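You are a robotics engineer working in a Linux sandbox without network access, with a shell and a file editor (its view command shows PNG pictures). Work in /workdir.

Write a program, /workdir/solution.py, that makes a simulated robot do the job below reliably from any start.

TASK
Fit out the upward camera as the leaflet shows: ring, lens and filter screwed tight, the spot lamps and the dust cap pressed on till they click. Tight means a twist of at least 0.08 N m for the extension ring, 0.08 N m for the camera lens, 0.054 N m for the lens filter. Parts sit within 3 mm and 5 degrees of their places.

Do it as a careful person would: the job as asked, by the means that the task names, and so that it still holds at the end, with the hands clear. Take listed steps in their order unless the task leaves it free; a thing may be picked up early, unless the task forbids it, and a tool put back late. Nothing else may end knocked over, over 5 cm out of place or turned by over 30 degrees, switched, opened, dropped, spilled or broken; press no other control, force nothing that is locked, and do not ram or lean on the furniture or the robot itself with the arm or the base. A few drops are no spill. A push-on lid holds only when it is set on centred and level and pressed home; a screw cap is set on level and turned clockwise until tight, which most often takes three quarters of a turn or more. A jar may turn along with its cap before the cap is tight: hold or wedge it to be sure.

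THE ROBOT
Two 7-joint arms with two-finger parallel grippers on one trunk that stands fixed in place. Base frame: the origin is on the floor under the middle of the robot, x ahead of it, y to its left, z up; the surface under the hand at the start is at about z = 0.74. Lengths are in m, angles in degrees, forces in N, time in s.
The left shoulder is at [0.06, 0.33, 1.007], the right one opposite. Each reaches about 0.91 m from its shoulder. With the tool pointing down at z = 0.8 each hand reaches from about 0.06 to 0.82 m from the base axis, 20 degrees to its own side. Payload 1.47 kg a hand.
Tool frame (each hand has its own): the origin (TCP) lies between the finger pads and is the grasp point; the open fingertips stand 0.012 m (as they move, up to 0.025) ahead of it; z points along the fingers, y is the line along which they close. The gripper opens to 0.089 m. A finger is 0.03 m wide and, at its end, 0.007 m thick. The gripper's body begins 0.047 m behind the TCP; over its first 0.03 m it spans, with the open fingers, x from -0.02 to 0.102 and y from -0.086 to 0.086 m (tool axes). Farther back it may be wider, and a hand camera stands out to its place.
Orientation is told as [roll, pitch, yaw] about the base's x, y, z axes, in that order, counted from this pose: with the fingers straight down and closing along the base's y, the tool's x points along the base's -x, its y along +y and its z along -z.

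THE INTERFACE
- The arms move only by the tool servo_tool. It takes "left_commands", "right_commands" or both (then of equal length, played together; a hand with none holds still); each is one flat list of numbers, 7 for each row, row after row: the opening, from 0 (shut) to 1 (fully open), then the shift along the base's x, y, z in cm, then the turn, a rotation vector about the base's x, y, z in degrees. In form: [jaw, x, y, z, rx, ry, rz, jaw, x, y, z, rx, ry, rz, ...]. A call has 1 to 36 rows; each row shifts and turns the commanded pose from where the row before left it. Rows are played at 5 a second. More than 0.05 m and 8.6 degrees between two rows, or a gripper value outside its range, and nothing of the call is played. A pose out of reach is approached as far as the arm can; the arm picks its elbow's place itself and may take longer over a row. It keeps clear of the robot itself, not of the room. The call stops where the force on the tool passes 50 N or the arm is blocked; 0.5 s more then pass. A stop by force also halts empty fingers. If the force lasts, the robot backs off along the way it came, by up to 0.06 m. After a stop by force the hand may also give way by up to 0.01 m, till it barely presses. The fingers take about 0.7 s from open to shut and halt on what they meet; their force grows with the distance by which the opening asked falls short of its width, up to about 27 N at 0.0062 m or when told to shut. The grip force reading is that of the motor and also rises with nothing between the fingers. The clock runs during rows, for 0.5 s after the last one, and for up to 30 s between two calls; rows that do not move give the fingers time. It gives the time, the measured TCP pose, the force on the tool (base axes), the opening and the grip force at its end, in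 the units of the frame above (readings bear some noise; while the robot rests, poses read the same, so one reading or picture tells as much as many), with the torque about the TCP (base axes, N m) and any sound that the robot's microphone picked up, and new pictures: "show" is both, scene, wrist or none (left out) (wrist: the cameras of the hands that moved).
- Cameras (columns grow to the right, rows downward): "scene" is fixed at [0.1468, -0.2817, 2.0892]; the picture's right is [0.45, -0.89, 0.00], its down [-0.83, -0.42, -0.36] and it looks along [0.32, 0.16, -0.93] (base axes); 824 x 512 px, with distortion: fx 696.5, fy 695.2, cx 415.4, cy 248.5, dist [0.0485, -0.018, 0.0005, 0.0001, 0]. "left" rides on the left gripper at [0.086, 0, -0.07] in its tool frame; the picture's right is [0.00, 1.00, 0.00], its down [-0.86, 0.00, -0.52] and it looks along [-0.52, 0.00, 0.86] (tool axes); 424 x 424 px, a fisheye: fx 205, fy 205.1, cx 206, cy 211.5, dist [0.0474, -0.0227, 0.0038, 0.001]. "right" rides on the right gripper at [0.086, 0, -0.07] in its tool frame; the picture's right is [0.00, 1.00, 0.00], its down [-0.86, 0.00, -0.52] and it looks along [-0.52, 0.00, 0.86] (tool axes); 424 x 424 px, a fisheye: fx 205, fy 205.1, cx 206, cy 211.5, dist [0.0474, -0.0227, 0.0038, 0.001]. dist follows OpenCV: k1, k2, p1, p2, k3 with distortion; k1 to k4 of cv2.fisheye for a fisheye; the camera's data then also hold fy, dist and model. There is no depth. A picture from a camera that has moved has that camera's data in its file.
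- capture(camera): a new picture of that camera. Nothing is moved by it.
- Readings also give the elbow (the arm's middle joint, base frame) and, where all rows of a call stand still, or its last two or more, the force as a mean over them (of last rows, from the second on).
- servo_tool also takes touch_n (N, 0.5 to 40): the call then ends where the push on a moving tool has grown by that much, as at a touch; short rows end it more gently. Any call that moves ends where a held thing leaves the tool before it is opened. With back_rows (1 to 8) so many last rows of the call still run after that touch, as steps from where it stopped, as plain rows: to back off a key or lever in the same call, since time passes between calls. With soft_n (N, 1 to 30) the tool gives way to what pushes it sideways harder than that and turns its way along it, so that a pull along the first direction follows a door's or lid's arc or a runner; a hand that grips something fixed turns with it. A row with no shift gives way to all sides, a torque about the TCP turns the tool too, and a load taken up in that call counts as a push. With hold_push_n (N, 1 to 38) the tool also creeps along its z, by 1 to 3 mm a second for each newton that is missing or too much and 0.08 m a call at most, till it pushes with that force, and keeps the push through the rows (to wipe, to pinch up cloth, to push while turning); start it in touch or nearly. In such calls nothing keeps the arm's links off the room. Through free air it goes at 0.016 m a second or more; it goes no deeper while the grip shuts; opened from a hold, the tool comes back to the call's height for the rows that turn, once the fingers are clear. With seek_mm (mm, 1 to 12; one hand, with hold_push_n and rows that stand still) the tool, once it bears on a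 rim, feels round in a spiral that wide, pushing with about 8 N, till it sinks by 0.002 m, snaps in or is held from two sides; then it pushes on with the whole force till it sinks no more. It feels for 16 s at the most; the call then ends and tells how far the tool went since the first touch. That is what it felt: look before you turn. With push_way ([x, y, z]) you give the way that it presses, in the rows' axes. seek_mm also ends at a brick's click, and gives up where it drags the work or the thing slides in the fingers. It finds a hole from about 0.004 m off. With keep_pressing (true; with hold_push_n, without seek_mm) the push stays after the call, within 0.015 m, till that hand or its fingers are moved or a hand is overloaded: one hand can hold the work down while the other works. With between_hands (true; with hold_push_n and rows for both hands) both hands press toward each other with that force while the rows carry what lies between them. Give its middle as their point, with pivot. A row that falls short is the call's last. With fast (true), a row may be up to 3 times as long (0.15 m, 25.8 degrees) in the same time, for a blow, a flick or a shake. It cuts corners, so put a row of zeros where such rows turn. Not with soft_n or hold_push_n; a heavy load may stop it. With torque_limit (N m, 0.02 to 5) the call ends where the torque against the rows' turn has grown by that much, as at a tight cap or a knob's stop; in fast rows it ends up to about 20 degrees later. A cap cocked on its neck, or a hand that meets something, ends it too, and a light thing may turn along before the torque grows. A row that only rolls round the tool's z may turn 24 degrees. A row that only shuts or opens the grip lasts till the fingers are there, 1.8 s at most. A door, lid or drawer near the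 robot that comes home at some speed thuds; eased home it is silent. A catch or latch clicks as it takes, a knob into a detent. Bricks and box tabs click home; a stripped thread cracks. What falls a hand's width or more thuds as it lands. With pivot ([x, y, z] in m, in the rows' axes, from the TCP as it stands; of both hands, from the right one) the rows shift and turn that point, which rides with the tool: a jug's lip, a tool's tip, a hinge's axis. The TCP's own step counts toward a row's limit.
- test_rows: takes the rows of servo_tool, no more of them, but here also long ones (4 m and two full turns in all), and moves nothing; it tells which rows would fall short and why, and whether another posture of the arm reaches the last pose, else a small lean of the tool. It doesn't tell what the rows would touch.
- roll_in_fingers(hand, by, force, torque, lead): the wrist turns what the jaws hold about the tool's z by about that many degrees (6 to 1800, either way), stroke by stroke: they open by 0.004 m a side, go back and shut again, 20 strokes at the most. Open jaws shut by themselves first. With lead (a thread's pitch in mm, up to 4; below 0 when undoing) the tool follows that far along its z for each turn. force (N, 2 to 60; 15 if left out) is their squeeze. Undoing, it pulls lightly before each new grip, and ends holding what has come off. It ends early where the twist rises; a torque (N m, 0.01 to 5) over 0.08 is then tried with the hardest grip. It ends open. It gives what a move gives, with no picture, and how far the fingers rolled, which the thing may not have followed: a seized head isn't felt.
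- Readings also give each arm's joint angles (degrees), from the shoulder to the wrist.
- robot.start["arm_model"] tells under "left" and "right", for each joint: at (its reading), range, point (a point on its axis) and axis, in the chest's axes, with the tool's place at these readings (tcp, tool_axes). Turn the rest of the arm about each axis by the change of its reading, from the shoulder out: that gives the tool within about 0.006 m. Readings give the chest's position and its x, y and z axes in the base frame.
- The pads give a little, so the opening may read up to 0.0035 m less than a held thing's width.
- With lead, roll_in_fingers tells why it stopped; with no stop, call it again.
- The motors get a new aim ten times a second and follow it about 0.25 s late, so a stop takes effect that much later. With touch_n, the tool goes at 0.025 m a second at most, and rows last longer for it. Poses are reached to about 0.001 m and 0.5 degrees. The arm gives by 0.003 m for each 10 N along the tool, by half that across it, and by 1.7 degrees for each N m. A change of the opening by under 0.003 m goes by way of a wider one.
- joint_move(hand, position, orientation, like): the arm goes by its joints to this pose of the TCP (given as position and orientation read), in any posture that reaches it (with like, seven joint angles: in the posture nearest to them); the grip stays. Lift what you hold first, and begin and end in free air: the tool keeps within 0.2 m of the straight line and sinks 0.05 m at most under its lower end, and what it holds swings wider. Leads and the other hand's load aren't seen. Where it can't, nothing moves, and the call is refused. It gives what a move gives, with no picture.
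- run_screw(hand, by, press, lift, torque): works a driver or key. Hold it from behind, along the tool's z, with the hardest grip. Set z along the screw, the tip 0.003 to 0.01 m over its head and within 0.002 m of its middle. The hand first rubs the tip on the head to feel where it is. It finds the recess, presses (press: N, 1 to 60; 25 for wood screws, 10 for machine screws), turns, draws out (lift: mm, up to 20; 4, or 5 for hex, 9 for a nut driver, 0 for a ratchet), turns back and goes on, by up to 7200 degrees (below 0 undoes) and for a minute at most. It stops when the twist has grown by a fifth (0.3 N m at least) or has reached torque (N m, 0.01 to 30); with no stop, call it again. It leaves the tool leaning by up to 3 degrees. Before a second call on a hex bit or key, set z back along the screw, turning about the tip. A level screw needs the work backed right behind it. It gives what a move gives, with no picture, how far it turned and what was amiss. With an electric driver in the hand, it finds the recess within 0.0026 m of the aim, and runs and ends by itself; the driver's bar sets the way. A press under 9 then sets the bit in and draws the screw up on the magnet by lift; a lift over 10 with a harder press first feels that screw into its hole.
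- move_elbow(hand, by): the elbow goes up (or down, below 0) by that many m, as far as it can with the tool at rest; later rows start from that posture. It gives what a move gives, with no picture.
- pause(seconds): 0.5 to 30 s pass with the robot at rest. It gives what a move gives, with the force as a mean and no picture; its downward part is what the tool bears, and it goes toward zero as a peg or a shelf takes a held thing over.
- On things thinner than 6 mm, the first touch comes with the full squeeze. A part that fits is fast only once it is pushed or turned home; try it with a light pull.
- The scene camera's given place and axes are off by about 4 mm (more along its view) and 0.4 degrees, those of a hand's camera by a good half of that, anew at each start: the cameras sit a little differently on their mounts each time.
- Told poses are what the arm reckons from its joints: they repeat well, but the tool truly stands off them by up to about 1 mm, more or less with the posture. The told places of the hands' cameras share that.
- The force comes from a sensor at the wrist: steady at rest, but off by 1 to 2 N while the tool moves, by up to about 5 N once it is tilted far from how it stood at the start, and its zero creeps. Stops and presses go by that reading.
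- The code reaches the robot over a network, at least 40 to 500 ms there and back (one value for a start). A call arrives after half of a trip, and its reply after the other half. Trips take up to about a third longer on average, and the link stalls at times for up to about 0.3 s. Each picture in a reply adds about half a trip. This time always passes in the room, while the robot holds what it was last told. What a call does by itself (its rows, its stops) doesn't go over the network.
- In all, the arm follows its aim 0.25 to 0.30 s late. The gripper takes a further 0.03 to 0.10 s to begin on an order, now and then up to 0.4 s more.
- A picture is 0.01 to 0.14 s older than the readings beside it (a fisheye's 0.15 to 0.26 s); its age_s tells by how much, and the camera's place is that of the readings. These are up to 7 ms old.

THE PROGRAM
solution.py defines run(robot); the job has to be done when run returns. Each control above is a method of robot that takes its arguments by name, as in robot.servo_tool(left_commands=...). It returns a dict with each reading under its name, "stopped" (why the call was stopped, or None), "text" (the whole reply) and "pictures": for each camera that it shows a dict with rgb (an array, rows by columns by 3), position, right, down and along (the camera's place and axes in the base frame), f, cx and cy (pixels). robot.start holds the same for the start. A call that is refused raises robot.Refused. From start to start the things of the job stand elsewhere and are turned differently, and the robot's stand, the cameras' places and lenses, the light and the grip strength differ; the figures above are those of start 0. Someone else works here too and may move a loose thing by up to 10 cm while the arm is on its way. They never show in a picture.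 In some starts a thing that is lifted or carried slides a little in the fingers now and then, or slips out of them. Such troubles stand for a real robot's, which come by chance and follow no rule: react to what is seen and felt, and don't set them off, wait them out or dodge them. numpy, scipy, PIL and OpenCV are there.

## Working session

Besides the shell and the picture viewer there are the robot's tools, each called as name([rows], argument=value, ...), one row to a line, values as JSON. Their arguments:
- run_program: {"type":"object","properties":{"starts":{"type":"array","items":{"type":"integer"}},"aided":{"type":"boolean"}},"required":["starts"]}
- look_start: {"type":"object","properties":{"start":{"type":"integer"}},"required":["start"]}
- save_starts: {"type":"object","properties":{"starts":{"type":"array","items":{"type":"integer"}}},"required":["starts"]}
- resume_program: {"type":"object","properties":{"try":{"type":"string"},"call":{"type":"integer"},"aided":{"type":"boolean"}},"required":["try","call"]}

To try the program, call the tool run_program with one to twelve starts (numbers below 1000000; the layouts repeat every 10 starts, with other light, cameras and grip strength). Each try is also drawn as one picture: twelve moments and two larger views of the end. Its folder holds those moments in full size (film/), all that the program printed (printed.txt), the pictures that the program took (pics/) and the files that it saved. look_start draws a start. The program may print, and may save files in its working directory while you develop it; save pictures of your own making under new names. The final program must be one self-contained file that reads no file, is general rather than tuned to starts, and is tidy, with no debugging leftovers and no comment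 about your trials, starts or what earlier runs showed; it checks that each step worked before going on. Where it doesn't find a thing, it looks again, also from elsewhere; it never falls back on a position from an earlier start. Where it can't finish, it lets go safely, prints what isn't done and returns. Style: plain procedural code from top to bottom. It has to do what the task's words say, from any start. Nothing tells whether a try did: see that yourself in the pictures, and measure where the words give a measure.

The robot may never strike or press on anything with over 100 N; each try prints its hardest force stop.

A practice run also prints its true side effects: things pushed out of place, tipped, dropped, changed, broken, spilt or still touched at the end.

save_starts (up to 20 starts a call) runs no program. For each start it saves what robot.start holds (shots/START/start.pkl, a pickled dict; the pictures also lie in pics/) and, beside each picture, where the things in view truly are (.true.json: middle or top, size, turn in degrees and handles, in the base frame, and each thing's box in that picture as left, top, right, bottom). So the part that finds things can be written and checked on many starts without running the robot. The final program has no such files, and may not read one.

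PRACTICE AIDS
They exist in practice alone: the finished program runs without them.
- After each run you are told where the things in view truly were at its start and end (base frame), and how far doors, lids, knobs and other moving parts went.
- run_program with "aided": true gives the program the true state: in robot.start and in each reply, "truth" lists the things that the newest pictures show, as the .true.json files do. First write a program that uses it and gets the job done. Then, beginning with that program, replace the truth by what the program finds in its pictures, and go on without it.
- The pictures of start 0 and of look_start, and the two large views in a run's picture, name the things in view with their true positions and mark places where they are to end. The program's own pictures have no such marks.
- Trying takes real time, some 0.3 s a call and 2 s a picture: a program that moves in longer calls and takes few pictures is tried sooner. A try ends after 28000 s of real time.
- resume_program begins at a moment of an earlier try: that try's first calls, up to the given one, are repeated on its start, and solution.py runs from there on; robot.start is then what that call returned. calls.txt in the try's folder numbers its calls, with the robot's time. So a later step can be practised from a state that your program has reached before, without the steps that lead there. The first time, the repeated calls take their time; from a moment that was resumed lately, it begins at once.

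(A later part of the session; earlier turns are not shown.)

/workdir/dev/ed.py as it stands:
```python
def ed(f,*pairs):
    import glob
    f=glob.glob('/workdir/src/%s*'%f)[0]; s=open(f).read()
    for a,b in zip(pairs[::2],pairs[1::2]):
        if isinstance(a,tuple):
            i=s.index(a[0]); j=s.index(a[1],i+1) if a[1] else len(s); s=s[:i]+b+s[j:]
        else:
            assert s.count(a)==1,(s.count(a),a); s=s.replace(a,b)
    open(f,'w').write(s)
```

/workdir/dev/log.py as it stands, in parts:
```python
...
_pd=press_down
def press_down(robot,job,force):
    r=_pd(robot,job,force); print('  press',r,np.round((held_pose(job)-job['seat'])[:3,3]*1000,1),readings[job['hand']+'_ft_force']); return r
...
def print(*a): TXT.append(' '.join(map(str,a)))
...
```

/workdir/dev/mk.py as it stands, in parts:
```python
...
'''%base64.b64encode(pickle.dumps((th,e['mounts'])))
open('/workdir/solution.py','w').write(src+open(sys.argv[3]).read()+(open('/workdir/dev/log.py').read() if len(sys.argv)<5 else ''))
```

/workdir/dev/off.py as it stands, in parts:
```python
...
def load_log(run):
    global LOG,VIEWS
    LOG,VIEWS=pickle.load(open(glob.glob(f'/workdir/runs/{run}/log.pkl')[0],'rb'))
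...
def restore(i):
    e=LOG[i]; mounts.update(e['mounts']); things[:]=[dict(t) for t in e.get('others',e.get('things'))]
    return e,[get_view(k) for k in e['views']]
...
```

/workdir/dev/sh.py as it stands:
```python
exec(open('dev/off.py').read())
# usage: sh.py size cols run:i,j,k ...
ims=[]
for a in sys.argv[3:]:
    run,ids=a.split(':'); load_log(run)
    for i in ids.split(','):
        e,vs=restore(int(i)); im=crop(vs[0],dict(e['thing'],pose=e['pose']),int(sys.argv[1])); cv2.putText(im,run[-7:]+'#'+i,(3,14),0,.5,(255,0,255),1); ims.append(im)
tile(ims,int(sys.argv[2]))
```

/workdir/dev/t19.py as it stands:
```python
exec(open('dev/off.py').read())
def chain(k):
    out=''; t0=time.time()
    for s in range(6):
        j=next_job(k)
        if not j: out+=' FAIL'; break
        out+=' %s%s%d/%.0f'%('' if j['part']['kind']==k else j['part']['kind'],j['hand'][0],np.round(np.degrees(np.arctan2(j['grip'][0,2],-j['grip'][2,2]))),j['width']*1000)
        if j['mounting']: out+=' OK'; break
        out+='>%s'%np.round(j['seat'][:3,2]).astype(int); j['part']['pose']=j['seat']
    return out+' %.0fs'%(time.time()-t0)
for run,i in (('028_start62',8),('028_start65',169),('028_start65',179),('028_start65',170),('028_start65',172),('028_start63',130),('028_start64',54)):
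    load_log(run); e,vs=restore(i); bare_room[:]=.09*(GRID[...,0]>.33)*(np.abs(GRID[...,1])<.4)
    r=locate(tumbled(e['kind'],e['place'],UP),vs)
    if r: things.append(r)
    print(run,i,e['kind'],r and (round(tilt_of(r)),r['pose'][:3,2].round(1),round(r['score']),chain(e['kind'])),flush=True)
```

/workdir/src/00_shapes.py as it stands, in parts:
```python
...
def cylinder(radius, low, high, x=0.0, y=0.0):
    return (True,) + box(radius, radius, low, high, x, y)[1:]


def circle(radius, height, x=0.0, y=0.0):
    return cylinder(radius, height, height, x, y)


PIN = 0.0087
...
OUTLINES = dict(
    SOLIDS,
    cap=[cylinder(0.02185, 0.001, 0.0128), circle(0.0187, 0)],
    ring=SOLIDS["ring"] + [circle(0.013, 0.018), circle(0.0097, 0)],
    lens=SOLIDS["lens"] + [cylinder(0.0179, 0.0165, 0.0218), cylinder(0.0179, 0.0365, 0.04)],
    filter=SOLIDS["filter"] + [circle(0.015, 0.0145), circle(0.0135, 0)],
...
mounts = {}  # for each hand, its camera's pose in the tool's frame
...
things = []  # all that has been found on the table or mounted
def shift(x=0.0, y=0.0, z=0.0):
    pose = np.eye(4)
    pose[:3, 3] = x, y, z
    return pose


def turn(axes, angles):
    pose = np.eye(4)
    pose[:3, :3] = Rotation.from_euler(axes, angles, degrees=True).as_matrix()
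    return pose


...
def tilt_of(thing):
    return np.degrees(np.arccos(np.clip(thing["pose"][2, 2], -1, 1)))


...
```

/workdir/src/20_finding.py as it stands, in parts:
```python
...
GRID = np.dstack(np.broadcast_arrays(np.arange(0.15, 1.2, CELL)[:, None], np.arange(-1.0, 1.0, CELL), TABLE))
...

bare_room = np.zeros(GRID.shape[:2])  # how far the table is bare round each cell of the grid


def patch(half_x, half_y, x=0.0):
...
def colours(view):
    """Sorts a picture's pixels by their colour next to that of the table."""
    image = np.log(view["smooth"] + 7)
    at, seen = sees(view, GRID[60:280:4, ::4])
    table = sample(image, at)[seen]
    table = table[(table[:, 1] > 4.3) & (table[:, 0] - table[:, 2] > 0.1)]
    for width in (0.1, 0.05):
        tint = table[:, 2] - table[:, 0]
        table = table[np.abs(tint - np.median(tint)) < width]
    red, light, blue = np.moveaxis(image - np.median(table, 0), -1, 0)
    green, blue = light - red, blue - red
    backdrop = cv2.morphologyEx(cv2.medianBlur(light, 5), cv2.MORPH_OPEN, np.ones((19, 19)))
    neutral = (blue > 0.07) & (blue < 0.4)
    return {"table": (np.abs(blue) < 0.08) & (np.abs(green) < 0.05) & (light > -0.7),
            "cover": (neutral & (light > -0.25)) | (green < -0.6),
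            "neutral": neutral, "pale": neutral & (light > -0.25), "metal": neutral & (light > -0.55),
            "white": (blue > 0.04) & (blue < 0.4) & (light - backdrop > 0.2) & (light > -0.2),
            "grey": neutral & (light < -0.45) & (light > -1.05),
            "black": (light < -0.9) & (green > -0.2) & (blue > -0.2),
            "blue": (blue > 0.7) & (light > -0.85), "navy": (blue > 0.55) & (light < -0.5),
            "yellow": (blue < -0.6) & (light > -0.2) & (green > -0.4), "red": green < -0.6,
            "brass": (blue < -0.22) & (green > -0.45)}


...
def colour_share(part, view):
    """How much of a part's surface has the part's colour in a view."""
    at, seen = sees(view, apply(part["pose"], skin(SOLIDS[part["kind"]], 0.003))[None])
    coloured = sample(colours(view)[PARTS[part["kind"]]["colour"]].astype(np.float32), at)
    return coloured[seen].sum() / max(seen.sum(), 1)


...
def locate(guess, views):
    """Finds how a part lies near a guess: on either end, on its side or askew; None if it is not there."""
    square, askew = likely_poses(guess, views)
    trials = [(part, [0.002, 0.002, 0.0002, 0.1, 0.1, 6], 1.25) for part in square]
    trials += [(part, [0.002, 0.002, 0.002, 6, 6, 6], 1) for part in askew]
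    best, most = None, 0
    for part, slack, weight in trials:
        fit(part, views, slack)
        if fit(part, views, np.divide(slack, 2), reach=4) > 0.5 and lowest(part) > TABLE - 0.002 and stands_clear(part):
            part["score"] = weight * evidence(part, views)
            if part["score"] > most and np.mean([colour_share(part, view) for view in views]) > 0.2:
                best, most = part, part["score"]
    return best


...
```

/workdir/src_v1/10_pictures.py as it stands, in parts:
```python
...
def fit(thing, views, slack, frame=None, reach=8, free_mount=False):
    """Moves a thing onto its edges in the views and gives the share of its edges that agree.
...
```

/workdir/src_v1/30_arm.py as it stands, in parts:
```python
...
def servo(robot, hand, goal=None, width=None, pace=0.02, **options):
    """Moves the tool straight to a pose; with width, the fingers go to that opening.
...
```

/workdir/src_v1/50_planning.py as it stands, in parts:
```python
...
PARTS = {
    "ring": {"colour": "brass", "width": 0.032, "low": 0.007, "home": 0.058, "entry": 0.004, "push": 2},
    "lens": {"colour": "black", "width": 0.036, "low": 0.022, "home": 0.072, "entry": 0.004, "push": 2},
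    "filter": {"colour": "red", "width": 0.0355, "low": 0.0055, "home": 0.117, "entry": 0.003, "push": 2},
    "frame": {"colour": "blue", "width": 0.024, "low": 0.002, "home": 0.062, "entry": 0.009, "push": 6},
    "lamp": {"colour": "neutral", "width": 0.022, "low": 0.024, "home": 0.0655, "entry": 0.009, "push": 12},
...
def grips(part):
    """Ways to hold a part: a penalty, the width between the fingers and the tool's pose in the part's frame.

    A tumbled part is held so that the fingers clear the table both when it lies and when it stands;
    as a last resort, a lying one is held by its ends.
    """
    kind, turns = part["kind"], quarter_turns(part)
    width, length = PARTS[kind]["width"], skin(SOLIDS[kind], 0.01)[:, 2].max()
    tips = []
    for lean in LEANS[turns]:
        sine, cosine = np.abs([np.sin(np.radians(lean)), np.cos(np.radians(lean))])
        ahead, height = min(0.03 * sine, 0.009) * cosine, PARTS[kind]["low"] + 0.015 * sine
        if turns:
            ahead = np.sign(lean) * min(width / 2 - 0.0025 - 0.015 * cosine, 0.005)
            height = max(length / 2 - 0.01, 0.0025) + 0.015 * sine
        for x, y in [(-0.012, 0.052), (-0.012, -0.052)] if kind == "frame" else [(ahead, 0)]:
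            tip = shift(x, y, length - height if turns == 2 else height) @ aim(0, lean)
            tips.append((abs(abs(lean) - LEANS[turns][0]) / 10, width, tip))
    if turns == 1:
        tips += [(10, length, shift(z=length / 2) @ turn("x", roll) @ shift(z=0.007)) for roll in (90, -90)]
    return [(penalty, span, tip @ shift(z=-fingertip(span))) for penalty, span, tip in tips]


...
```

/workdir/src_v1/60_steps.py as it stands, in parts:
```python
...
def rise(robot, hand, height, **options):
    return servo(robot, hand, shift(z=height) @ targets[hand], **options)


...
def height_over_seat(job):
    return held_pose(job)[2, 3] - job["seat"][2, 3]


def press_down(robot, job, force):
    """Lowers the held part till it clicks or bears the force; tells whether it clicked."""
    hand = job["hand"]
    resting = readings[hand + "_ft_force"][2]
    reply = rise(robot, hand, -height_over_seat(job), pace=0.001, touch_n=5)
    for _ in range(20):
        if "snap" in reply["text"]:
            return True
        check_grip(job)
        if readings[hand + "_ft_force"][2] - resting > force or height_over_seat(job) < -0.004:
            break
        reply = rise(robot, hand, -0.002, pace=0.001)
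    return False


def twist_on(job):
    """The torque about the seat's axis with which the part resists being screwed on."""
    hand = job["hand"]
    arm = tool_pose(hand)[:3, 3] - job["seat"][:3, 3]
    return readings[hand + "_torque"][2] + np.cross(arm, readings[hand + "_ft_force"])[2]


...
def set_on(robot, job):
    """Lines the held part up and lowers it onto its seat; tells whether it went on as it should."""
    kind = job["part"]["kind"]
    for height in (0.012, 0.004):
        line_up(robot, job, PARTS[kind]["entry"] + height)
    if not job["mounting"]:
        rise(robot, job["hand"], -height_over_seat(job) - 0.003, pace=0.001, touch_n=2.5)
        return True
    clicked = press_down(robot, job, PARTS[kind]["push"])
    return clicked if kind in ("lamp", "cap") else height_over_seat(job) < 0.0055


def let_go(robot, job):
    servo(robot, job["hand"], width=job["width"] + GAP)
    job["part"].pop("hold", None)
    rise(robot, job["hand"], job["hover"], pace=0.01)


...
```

resume_program(try="031_start71", call=688)

```text
start 71: the program ran to its end; ended at 1380 s after 4 calls; force stops 0; side effects: none; picture: runs/032_start71/film.png
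truly, at the start (base frame, m): lamp frame middle [0.705, 0.318, 0.746], turned 9.0 degrees; extension ring middle [0.711, -0.209, 0.749], turned 107.0 degrees; camera lens middle [0.635, -0.242, 0.764], turned 127.0 degrees; lens filter middle [0.566, 0.009, 0.747], turned 143.0 degrees; spot lamp middle [0.693, -0.105, 0.763], turned -86.0 degrees; spot lamp middle [0.713, 0.13, 0.763], turned -51.0 degrees; spot lamp middle [0.68, 0.191, 0.763], turned 77.0 degrees; spot lamp middle [0.561, 0.112, 0.763], turned 54.0 degrees; dust cap middle [0.726, -0.39, 0.746], turned -1.0 degrees; leaflet middle [0.416, -0.018, 0.873], turned 88.0 degrees; black antistatic tote middle [0.39, -0.42, 0.767], turned 87.0 degrees; lamp holder middle [0.57, 0.25, 0.748], turned 90.0 degrees; price list book middle [0.39, 0.43, 0.748], turned 94.0 degrees
truly, at the end (base frame, m): lamp frame middle [0.71, 0.01, 0.808], turned 0.0 degrees; extension ring middle [0.711, -0.209, 0.749], turned 107.0 degrees; camera lens middle [0.635, -0.242, 0.764], turned 127.0 degrees; lens filter middle [0.566, 0.009, 0.747], turned 143.0 degrees; spot lamp middle [0.667, -0.144, 0.763], turned 5.0 degrees; spot lamp middle [0.59, 0.129, 0.751], turned -37.0 degrees; spot lamp middle [0.622, 0.236, 0.751], turned 121.0 degrees; spot lamp middle [0.658, 0.01, 0.83], turned -69.0 degrees; dust cap middle [0.726, -0.39, 0.746], turned -1.0 degrees; leaflet middle [0.416, -0.018, 0.873], turned 88.0 degrees; lamp holder middle [0.57, 0.25, 0.748], turned 90.0 degrees; price list book middle [0.39, 0.43, 0.748], turned 94.0 degrees
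1370.7 [0. 0. 0.] [-2.9, -1.0, 13.9] None []
1371.8 [0.  0.1 0.1] [-1.0, 0.8, 10.1] None []
1377.0 [-1.5  3.1 -7.8] [-0.3, 0.2, 2.3] stopped in row 1 (right hand): it sank and bears again, or is held from two sides; the commanded pose is now the measured one ['the right tool went since the first touch: [-0.0017, 0.0031, -0.0081]', 'stopped in row 1 (right hand): it sank and bears again, or is held from two sides; the commanded pose is now the measured one']
1378.2 [-1.6  3.1 -7.9] [0.0, -0.3, 0.9] None []
1380.2 [-1.4  3.4 41.5] [0.0, -0.3, 0.5] None []
```

```bash
cd /workdir && python - <<'E'
exec(open('dev/ed.py').read())
ed('60',('    clicked = press_down','def let_go'),'''    clicked = press_down(robot, job)
    if kind == "lamp" and not clicked:
        clicked = feel_for_socket(robot, job) or press_down(robot, job)
    return clicked if kind in ("lamp", "cap") else height_over_seat(job) < 0.0055


''',
'''def press_down(robot, job, force):
    """Lowers the held part till it clicks or bears the force; tells whether it clicked."""
    hand = job["hand"]
    resting = ''','''def press_down(robot, job):
    """Lowers the held part till it clicks or bears its full push; tells whether it clicked."""
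    hand, push = job["hand"], PARTS[job["part"]["kind"]]["push"]
    unloaded = ''',
'- resting > force or','- unloaded > push or',
'''def twist_on(''','''def feel_for_socket(robot, job):
    """Feels round for the hole with a pin that has missed it; tells whether it clicked in."""
    rise(robot, job["hand"], 0.003, pace=0.002)
    return "snap" in servo(robot, job["hand"], hold_push_n=12, seek_mm=8, push_way=[0, 0, -1])["text"]


def twist_on(''')
ed('20','''    best, most = None, 0
''','''    best, most = None, 16 * len(views)
''',
('    for width in (0.1, 0.05):','    green, blue = light'),'''    for width in (0.1, 0.05):
        if len(table) > 30:
            tint = table[:, 2] - table[:, 0]
            table = table[np.abs(tint - np.median(tint)) < width]
    if len(table) > 30:
        table_colour[view["hand"]] = np.median(table, 0)
    red, light, blue = np.moveaxis(image - table_colour.get(view["hand"], np.median(image, (0, 1))), -1, 0)
''',
'''each cell of the grid
''','''each cell of the grid
table_colour = {}  # for each hand, how its camera last saw the table
''')
ed('50','''        tips += [(10, length, shift(z=length / 2) @ turn("x", roll) @ shift(z=0.007)) for roll in (90, -90)]
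''','''        tips += [(10 + 500 * abs(aside), length, shift(aside, 0, length / 2) @ turn("x", roll) @ shift(z=0.007))
                 for roll in (90, -90) for aside in (0, 0.009, -0.009)]
''')
s=open('dev/log.py').read().replace('job,force','job'); open('dev/log.py','w').write(s)
s=open('dev/t19.py').read()
s=s[:s.index('for run,i in')]+'''for run,i in (('031_start78',51),('031_start72',9),('031_start72',39),('031_start71',9),('028_start62',8)):
    load_log(run); e,vs=restore(i); bare_room[:]=.09*(GRID[...,0]>.33)*(np.abs(GRID[...,1])<.4)
    r=e['result']; things[:]=[t for t in things if t['kind']!=r['kind']]+[r]
    print(run,i,e['kind'],round(tilt_of(r)),'%.2f'%colour_share(r,vs[0]),chain(e['kind']),flush=True)
'''
open('dev/t19.py','w').write(s)
E
OMP_NUM_THREADS=1 python dev/t19.py & python dev/sh.py 380 4 031_start71:45,46,47,49; wait
```

```text
031_start78 51 lamp 90 0.83  r180/47>[-1  0  0] r-45/22 OK 16s
031_start72 9 lamp 90 0.83  framer0/24>[0 0 1] r180/47 OK 16s
031_start72 39 lamp 90 0.74  r180/47>[-1  0  0] r-45/22 OK 12s
031_start71 9 lamp 90 0.73  framel0/24>[0 0 1] FAIL 39s
028_start62 8 ring 90 0.91  l180/18>[-1  0  0] r55/32>[0 0 1] l0/32 OK 34s
```

View /workdir/v/a.png

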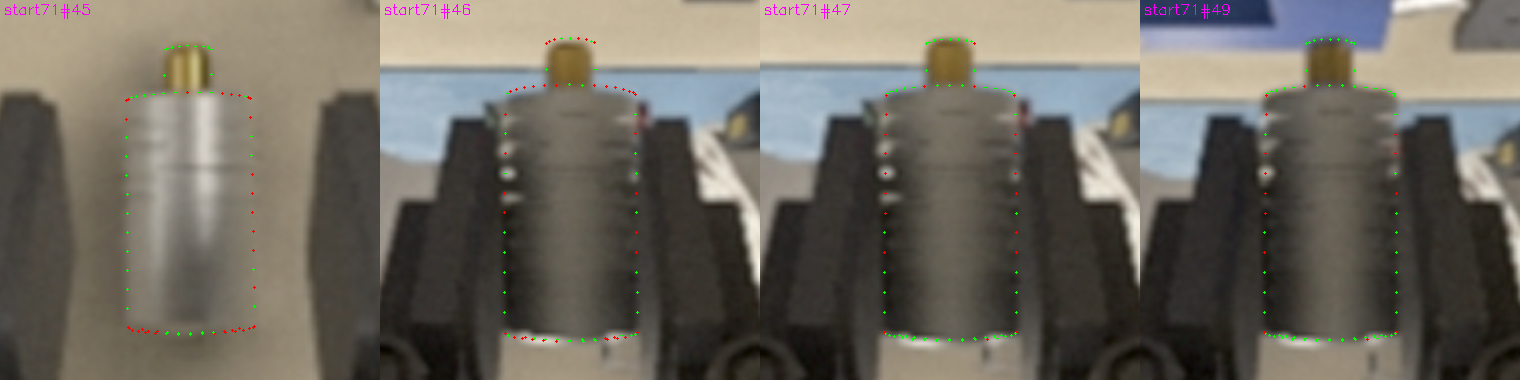

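```bash
cd /workdir && grep -c "feel_for_socket" src/60_steps.py && cat > dev/t21.py <<'E'
exec(open('dev/off.py').read())
import collections
D=[]
for run in sorted(glob.glob('runs/024_start4[3569]')+glob.glob('runs/028_start6[36]')+glob.glob('runs/031_*')):
    load_log(run[5:]); prev=-9
    for i,e in enumerate(LOG):
        if e['what']=='fit' and e['thing']['kind']=='lamp' and len(e['a'])>1 and e['a'][0][0]>.001:
            first=i-prev>3; prev=i
            if not first: continue
            e,vs=restore(i); g=inv(e['thing']['pose'])@vs[0]['tool']; lean=round(np.degrees(np.arctan2(g[0,2],-g[2,2]))/5)*5
            D.append((lean,e,vs,dict(mounts),things[:]))
for top,tip,foot in [(.0468,0,PIN),(.046,0,PIN),(.046,.0006,PIN),(.046,.0006,.0092),(.0456,.0006,.0092),(.0463,.0008,.0093)][int(sys.argv[1])::2]:
    OUTLINES['lamp']=[cylinder(.0105,foot,top),cylinder(.004,tip,PIN),circle(.009,.0468)]; S=collections.defaultdict(list)
    for lean,e,vs,m,th in D:
        mounts.update(m); things[:]=th; t=dict(e['thing']); q=fit(t,vs,*e['a'],**e['k']); k=fit(dict(e['thing']),vs,[0.0003, 0.0001, 0.0003, 0.05, 0.3, 0.1],e['a'][1])
        S[-45 if -60<lean<0 else 0 if 0<=lean<25 else 50 if 25<=lean<70 else 90].append(np.r_[k,q,(inv(e['thing']['pose'])@t['pose'])[[0,2],3]*1000])
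    print(top,tip,foot,' | '.join('%d n%d kept %.2f slid %.2f x %.1f±%.1f z %.1f'%(l,len(v),*np.median(v,0)[:3],np.std(v,0)[2],np.median(v,0)[3]) for l,v in sorted(S.items()) if l!=90),flush=True)
E
export OMP_NUM_THREADS=1; python dev/t21.py 0 & python dev/t21.py 1; wait
```

```text
2
0.046 0 0.0087 -45 n16 kept 0.67 slid 0.73 x 0.1±1.8 z 0.1 | 0 n25 kept 0.61 slid 0.65 x 0.7±0.9 z 0.5 | 50 n5 kept 0.70 slid 0.76 x 2.3±2.8 z 0.7
0.0468 0 0.0087 -45 n16 kept 0.63 slid 0.73 x -1.2±1.8 z -0.2 | 0 n25 kept 0.64 slid 0.66 x 1.0±1.0 z 0.1 | 50 n5 kept 0.76 slid 0.83 x 1.6±3.1 z 0.0
0.046 0.0006 0.0087 -45 n16 kept 0.65 slid 0.69 x 1.3±1.5 z -0.1 | 0 n25 kept 0.59 slid 0.65 x 0.7±0.9 z 0.5 | 50 n5 kept 0.70 slid 0.76 x 2.3±2.8 z 0.7
0.046 0.0006 0.0092 -45 n16 kept 0.64 slid 0.75 x 1.1±1.2 z -0.2 | 0 n25 kept 0.63 slid 0.67 x 0.8±1.1 z 0.6 | 50 n5 kept 0.70 slid 0.74 x 3.2±3.3 z 0.6
0.0456 0.0006 0.0092 -45 n16 kept 0.58 slid 0.68 x 1.6±1.0 z 0.0 | 0 n25 kept 0.59 slid 0.64 x 0.9±0.8 z 0.4 | 50 n5 kept 0.71 slid 0.74 x 1.6±3.2 z 0.8
0.0463 0.0008 0.0093 -45 n16 kept 0.65 slid 0.76 x 1.5±1.6 z -0.3 | 0 n25 kept 0.60 slid 0.66 x 1.5±1.0 z 1.1 | 50 n5 kept 0.73 slid 0.81 x 1.7±3.1 z 0.4
```

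```bash
cd /workdir && ls src dev && grep -n "lamp=SOLIDS" -B6 -A6 src/00_shapes.py && cat dev/ed.py
```

```text
dev:
armmodel.py
col.py
dim.py
dim2.py
e1.py
e2.py
e3.py
e4.py
e5.py
e6.py
e7.py
e8.py
ed.py
fing.py
geo.py
geo2.py
grip.py
kin0.py
lib0.py
lib1.py
log.py
mk.py
mo.py
off.py
r1.py
r10.py
r11.py
r2.py
r3.py
r4.py
r5.py
r6.py
r7.py
r8.py
r9.py
sh.py
si.py
st.py
t.py
t1.py
t10.py
t11.py
t12.py
t13.py
t14.py
t15.py
t16.py
t17.py
t18.py
t19.py
t2.py
t20.py
t21.py
t3.py
t4.py
t5.py
t6.py
t7.py
t8.py
t9.py
tr.py
vis0.py

src:
00_shapes.py
10_pictures.py
20_finding.py
30_arm.py
40_survey.py
50_planning.py
60_steps.py
52-OUTLINES = dict(
53-    SOLIDS,
54-    cap=[cylinder(0.02185, 0.001, 0.0128), circle(0.0187, 0)],
55-    ring=SOLIDS["ring"] + [circle(0.013, 0.018), circle(0.0097, 0)],
56-    lens=SOLIDS["lens"] + [cylinder(0.0179, 0.0165, 0.0218), cylinder(0.0179, 0.0365, 0.04)],
57-    filter=SOLIDS["filter"] + [circle(0.015, 0.0145), circle(0.0135, 0)],
58:    lamp=SOLIDS["lamp"] + [circle(0.009, 0.0468)],
59-    frame=[box(0.064, 0.064, 0, 0.012), box(0.04, 0.04, 0.012, 0.012)]
60-    + [circle(0.0032, 0.012, *at) for at in POSTS]
61-    + [circle(0.007, 0.012, *at) for at in SOCKETS])
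62-
63-readings = {}  # the robot's newest readings
64-mounts = {}  # for each hand, its camera's pose in the tool's frame
def ed(f,*pairs):
    import glob
    f=glob.glob('/workdir/src/%s*'%f)[0]; s=open(f).read()
    for a,b in zip(pairs[::2],pairs[1::2]):
        if isinstance(a,tuple):
            i=s.index(a[0]); j=s.index(a[1],i+1) if a[1] else len(s); s=s[:i]+b+s[j:]
        else:
            assert s.count(a)==1,(s.count(a),a); s=s.replace(a,b)
    open(f,'w').write(s)
```

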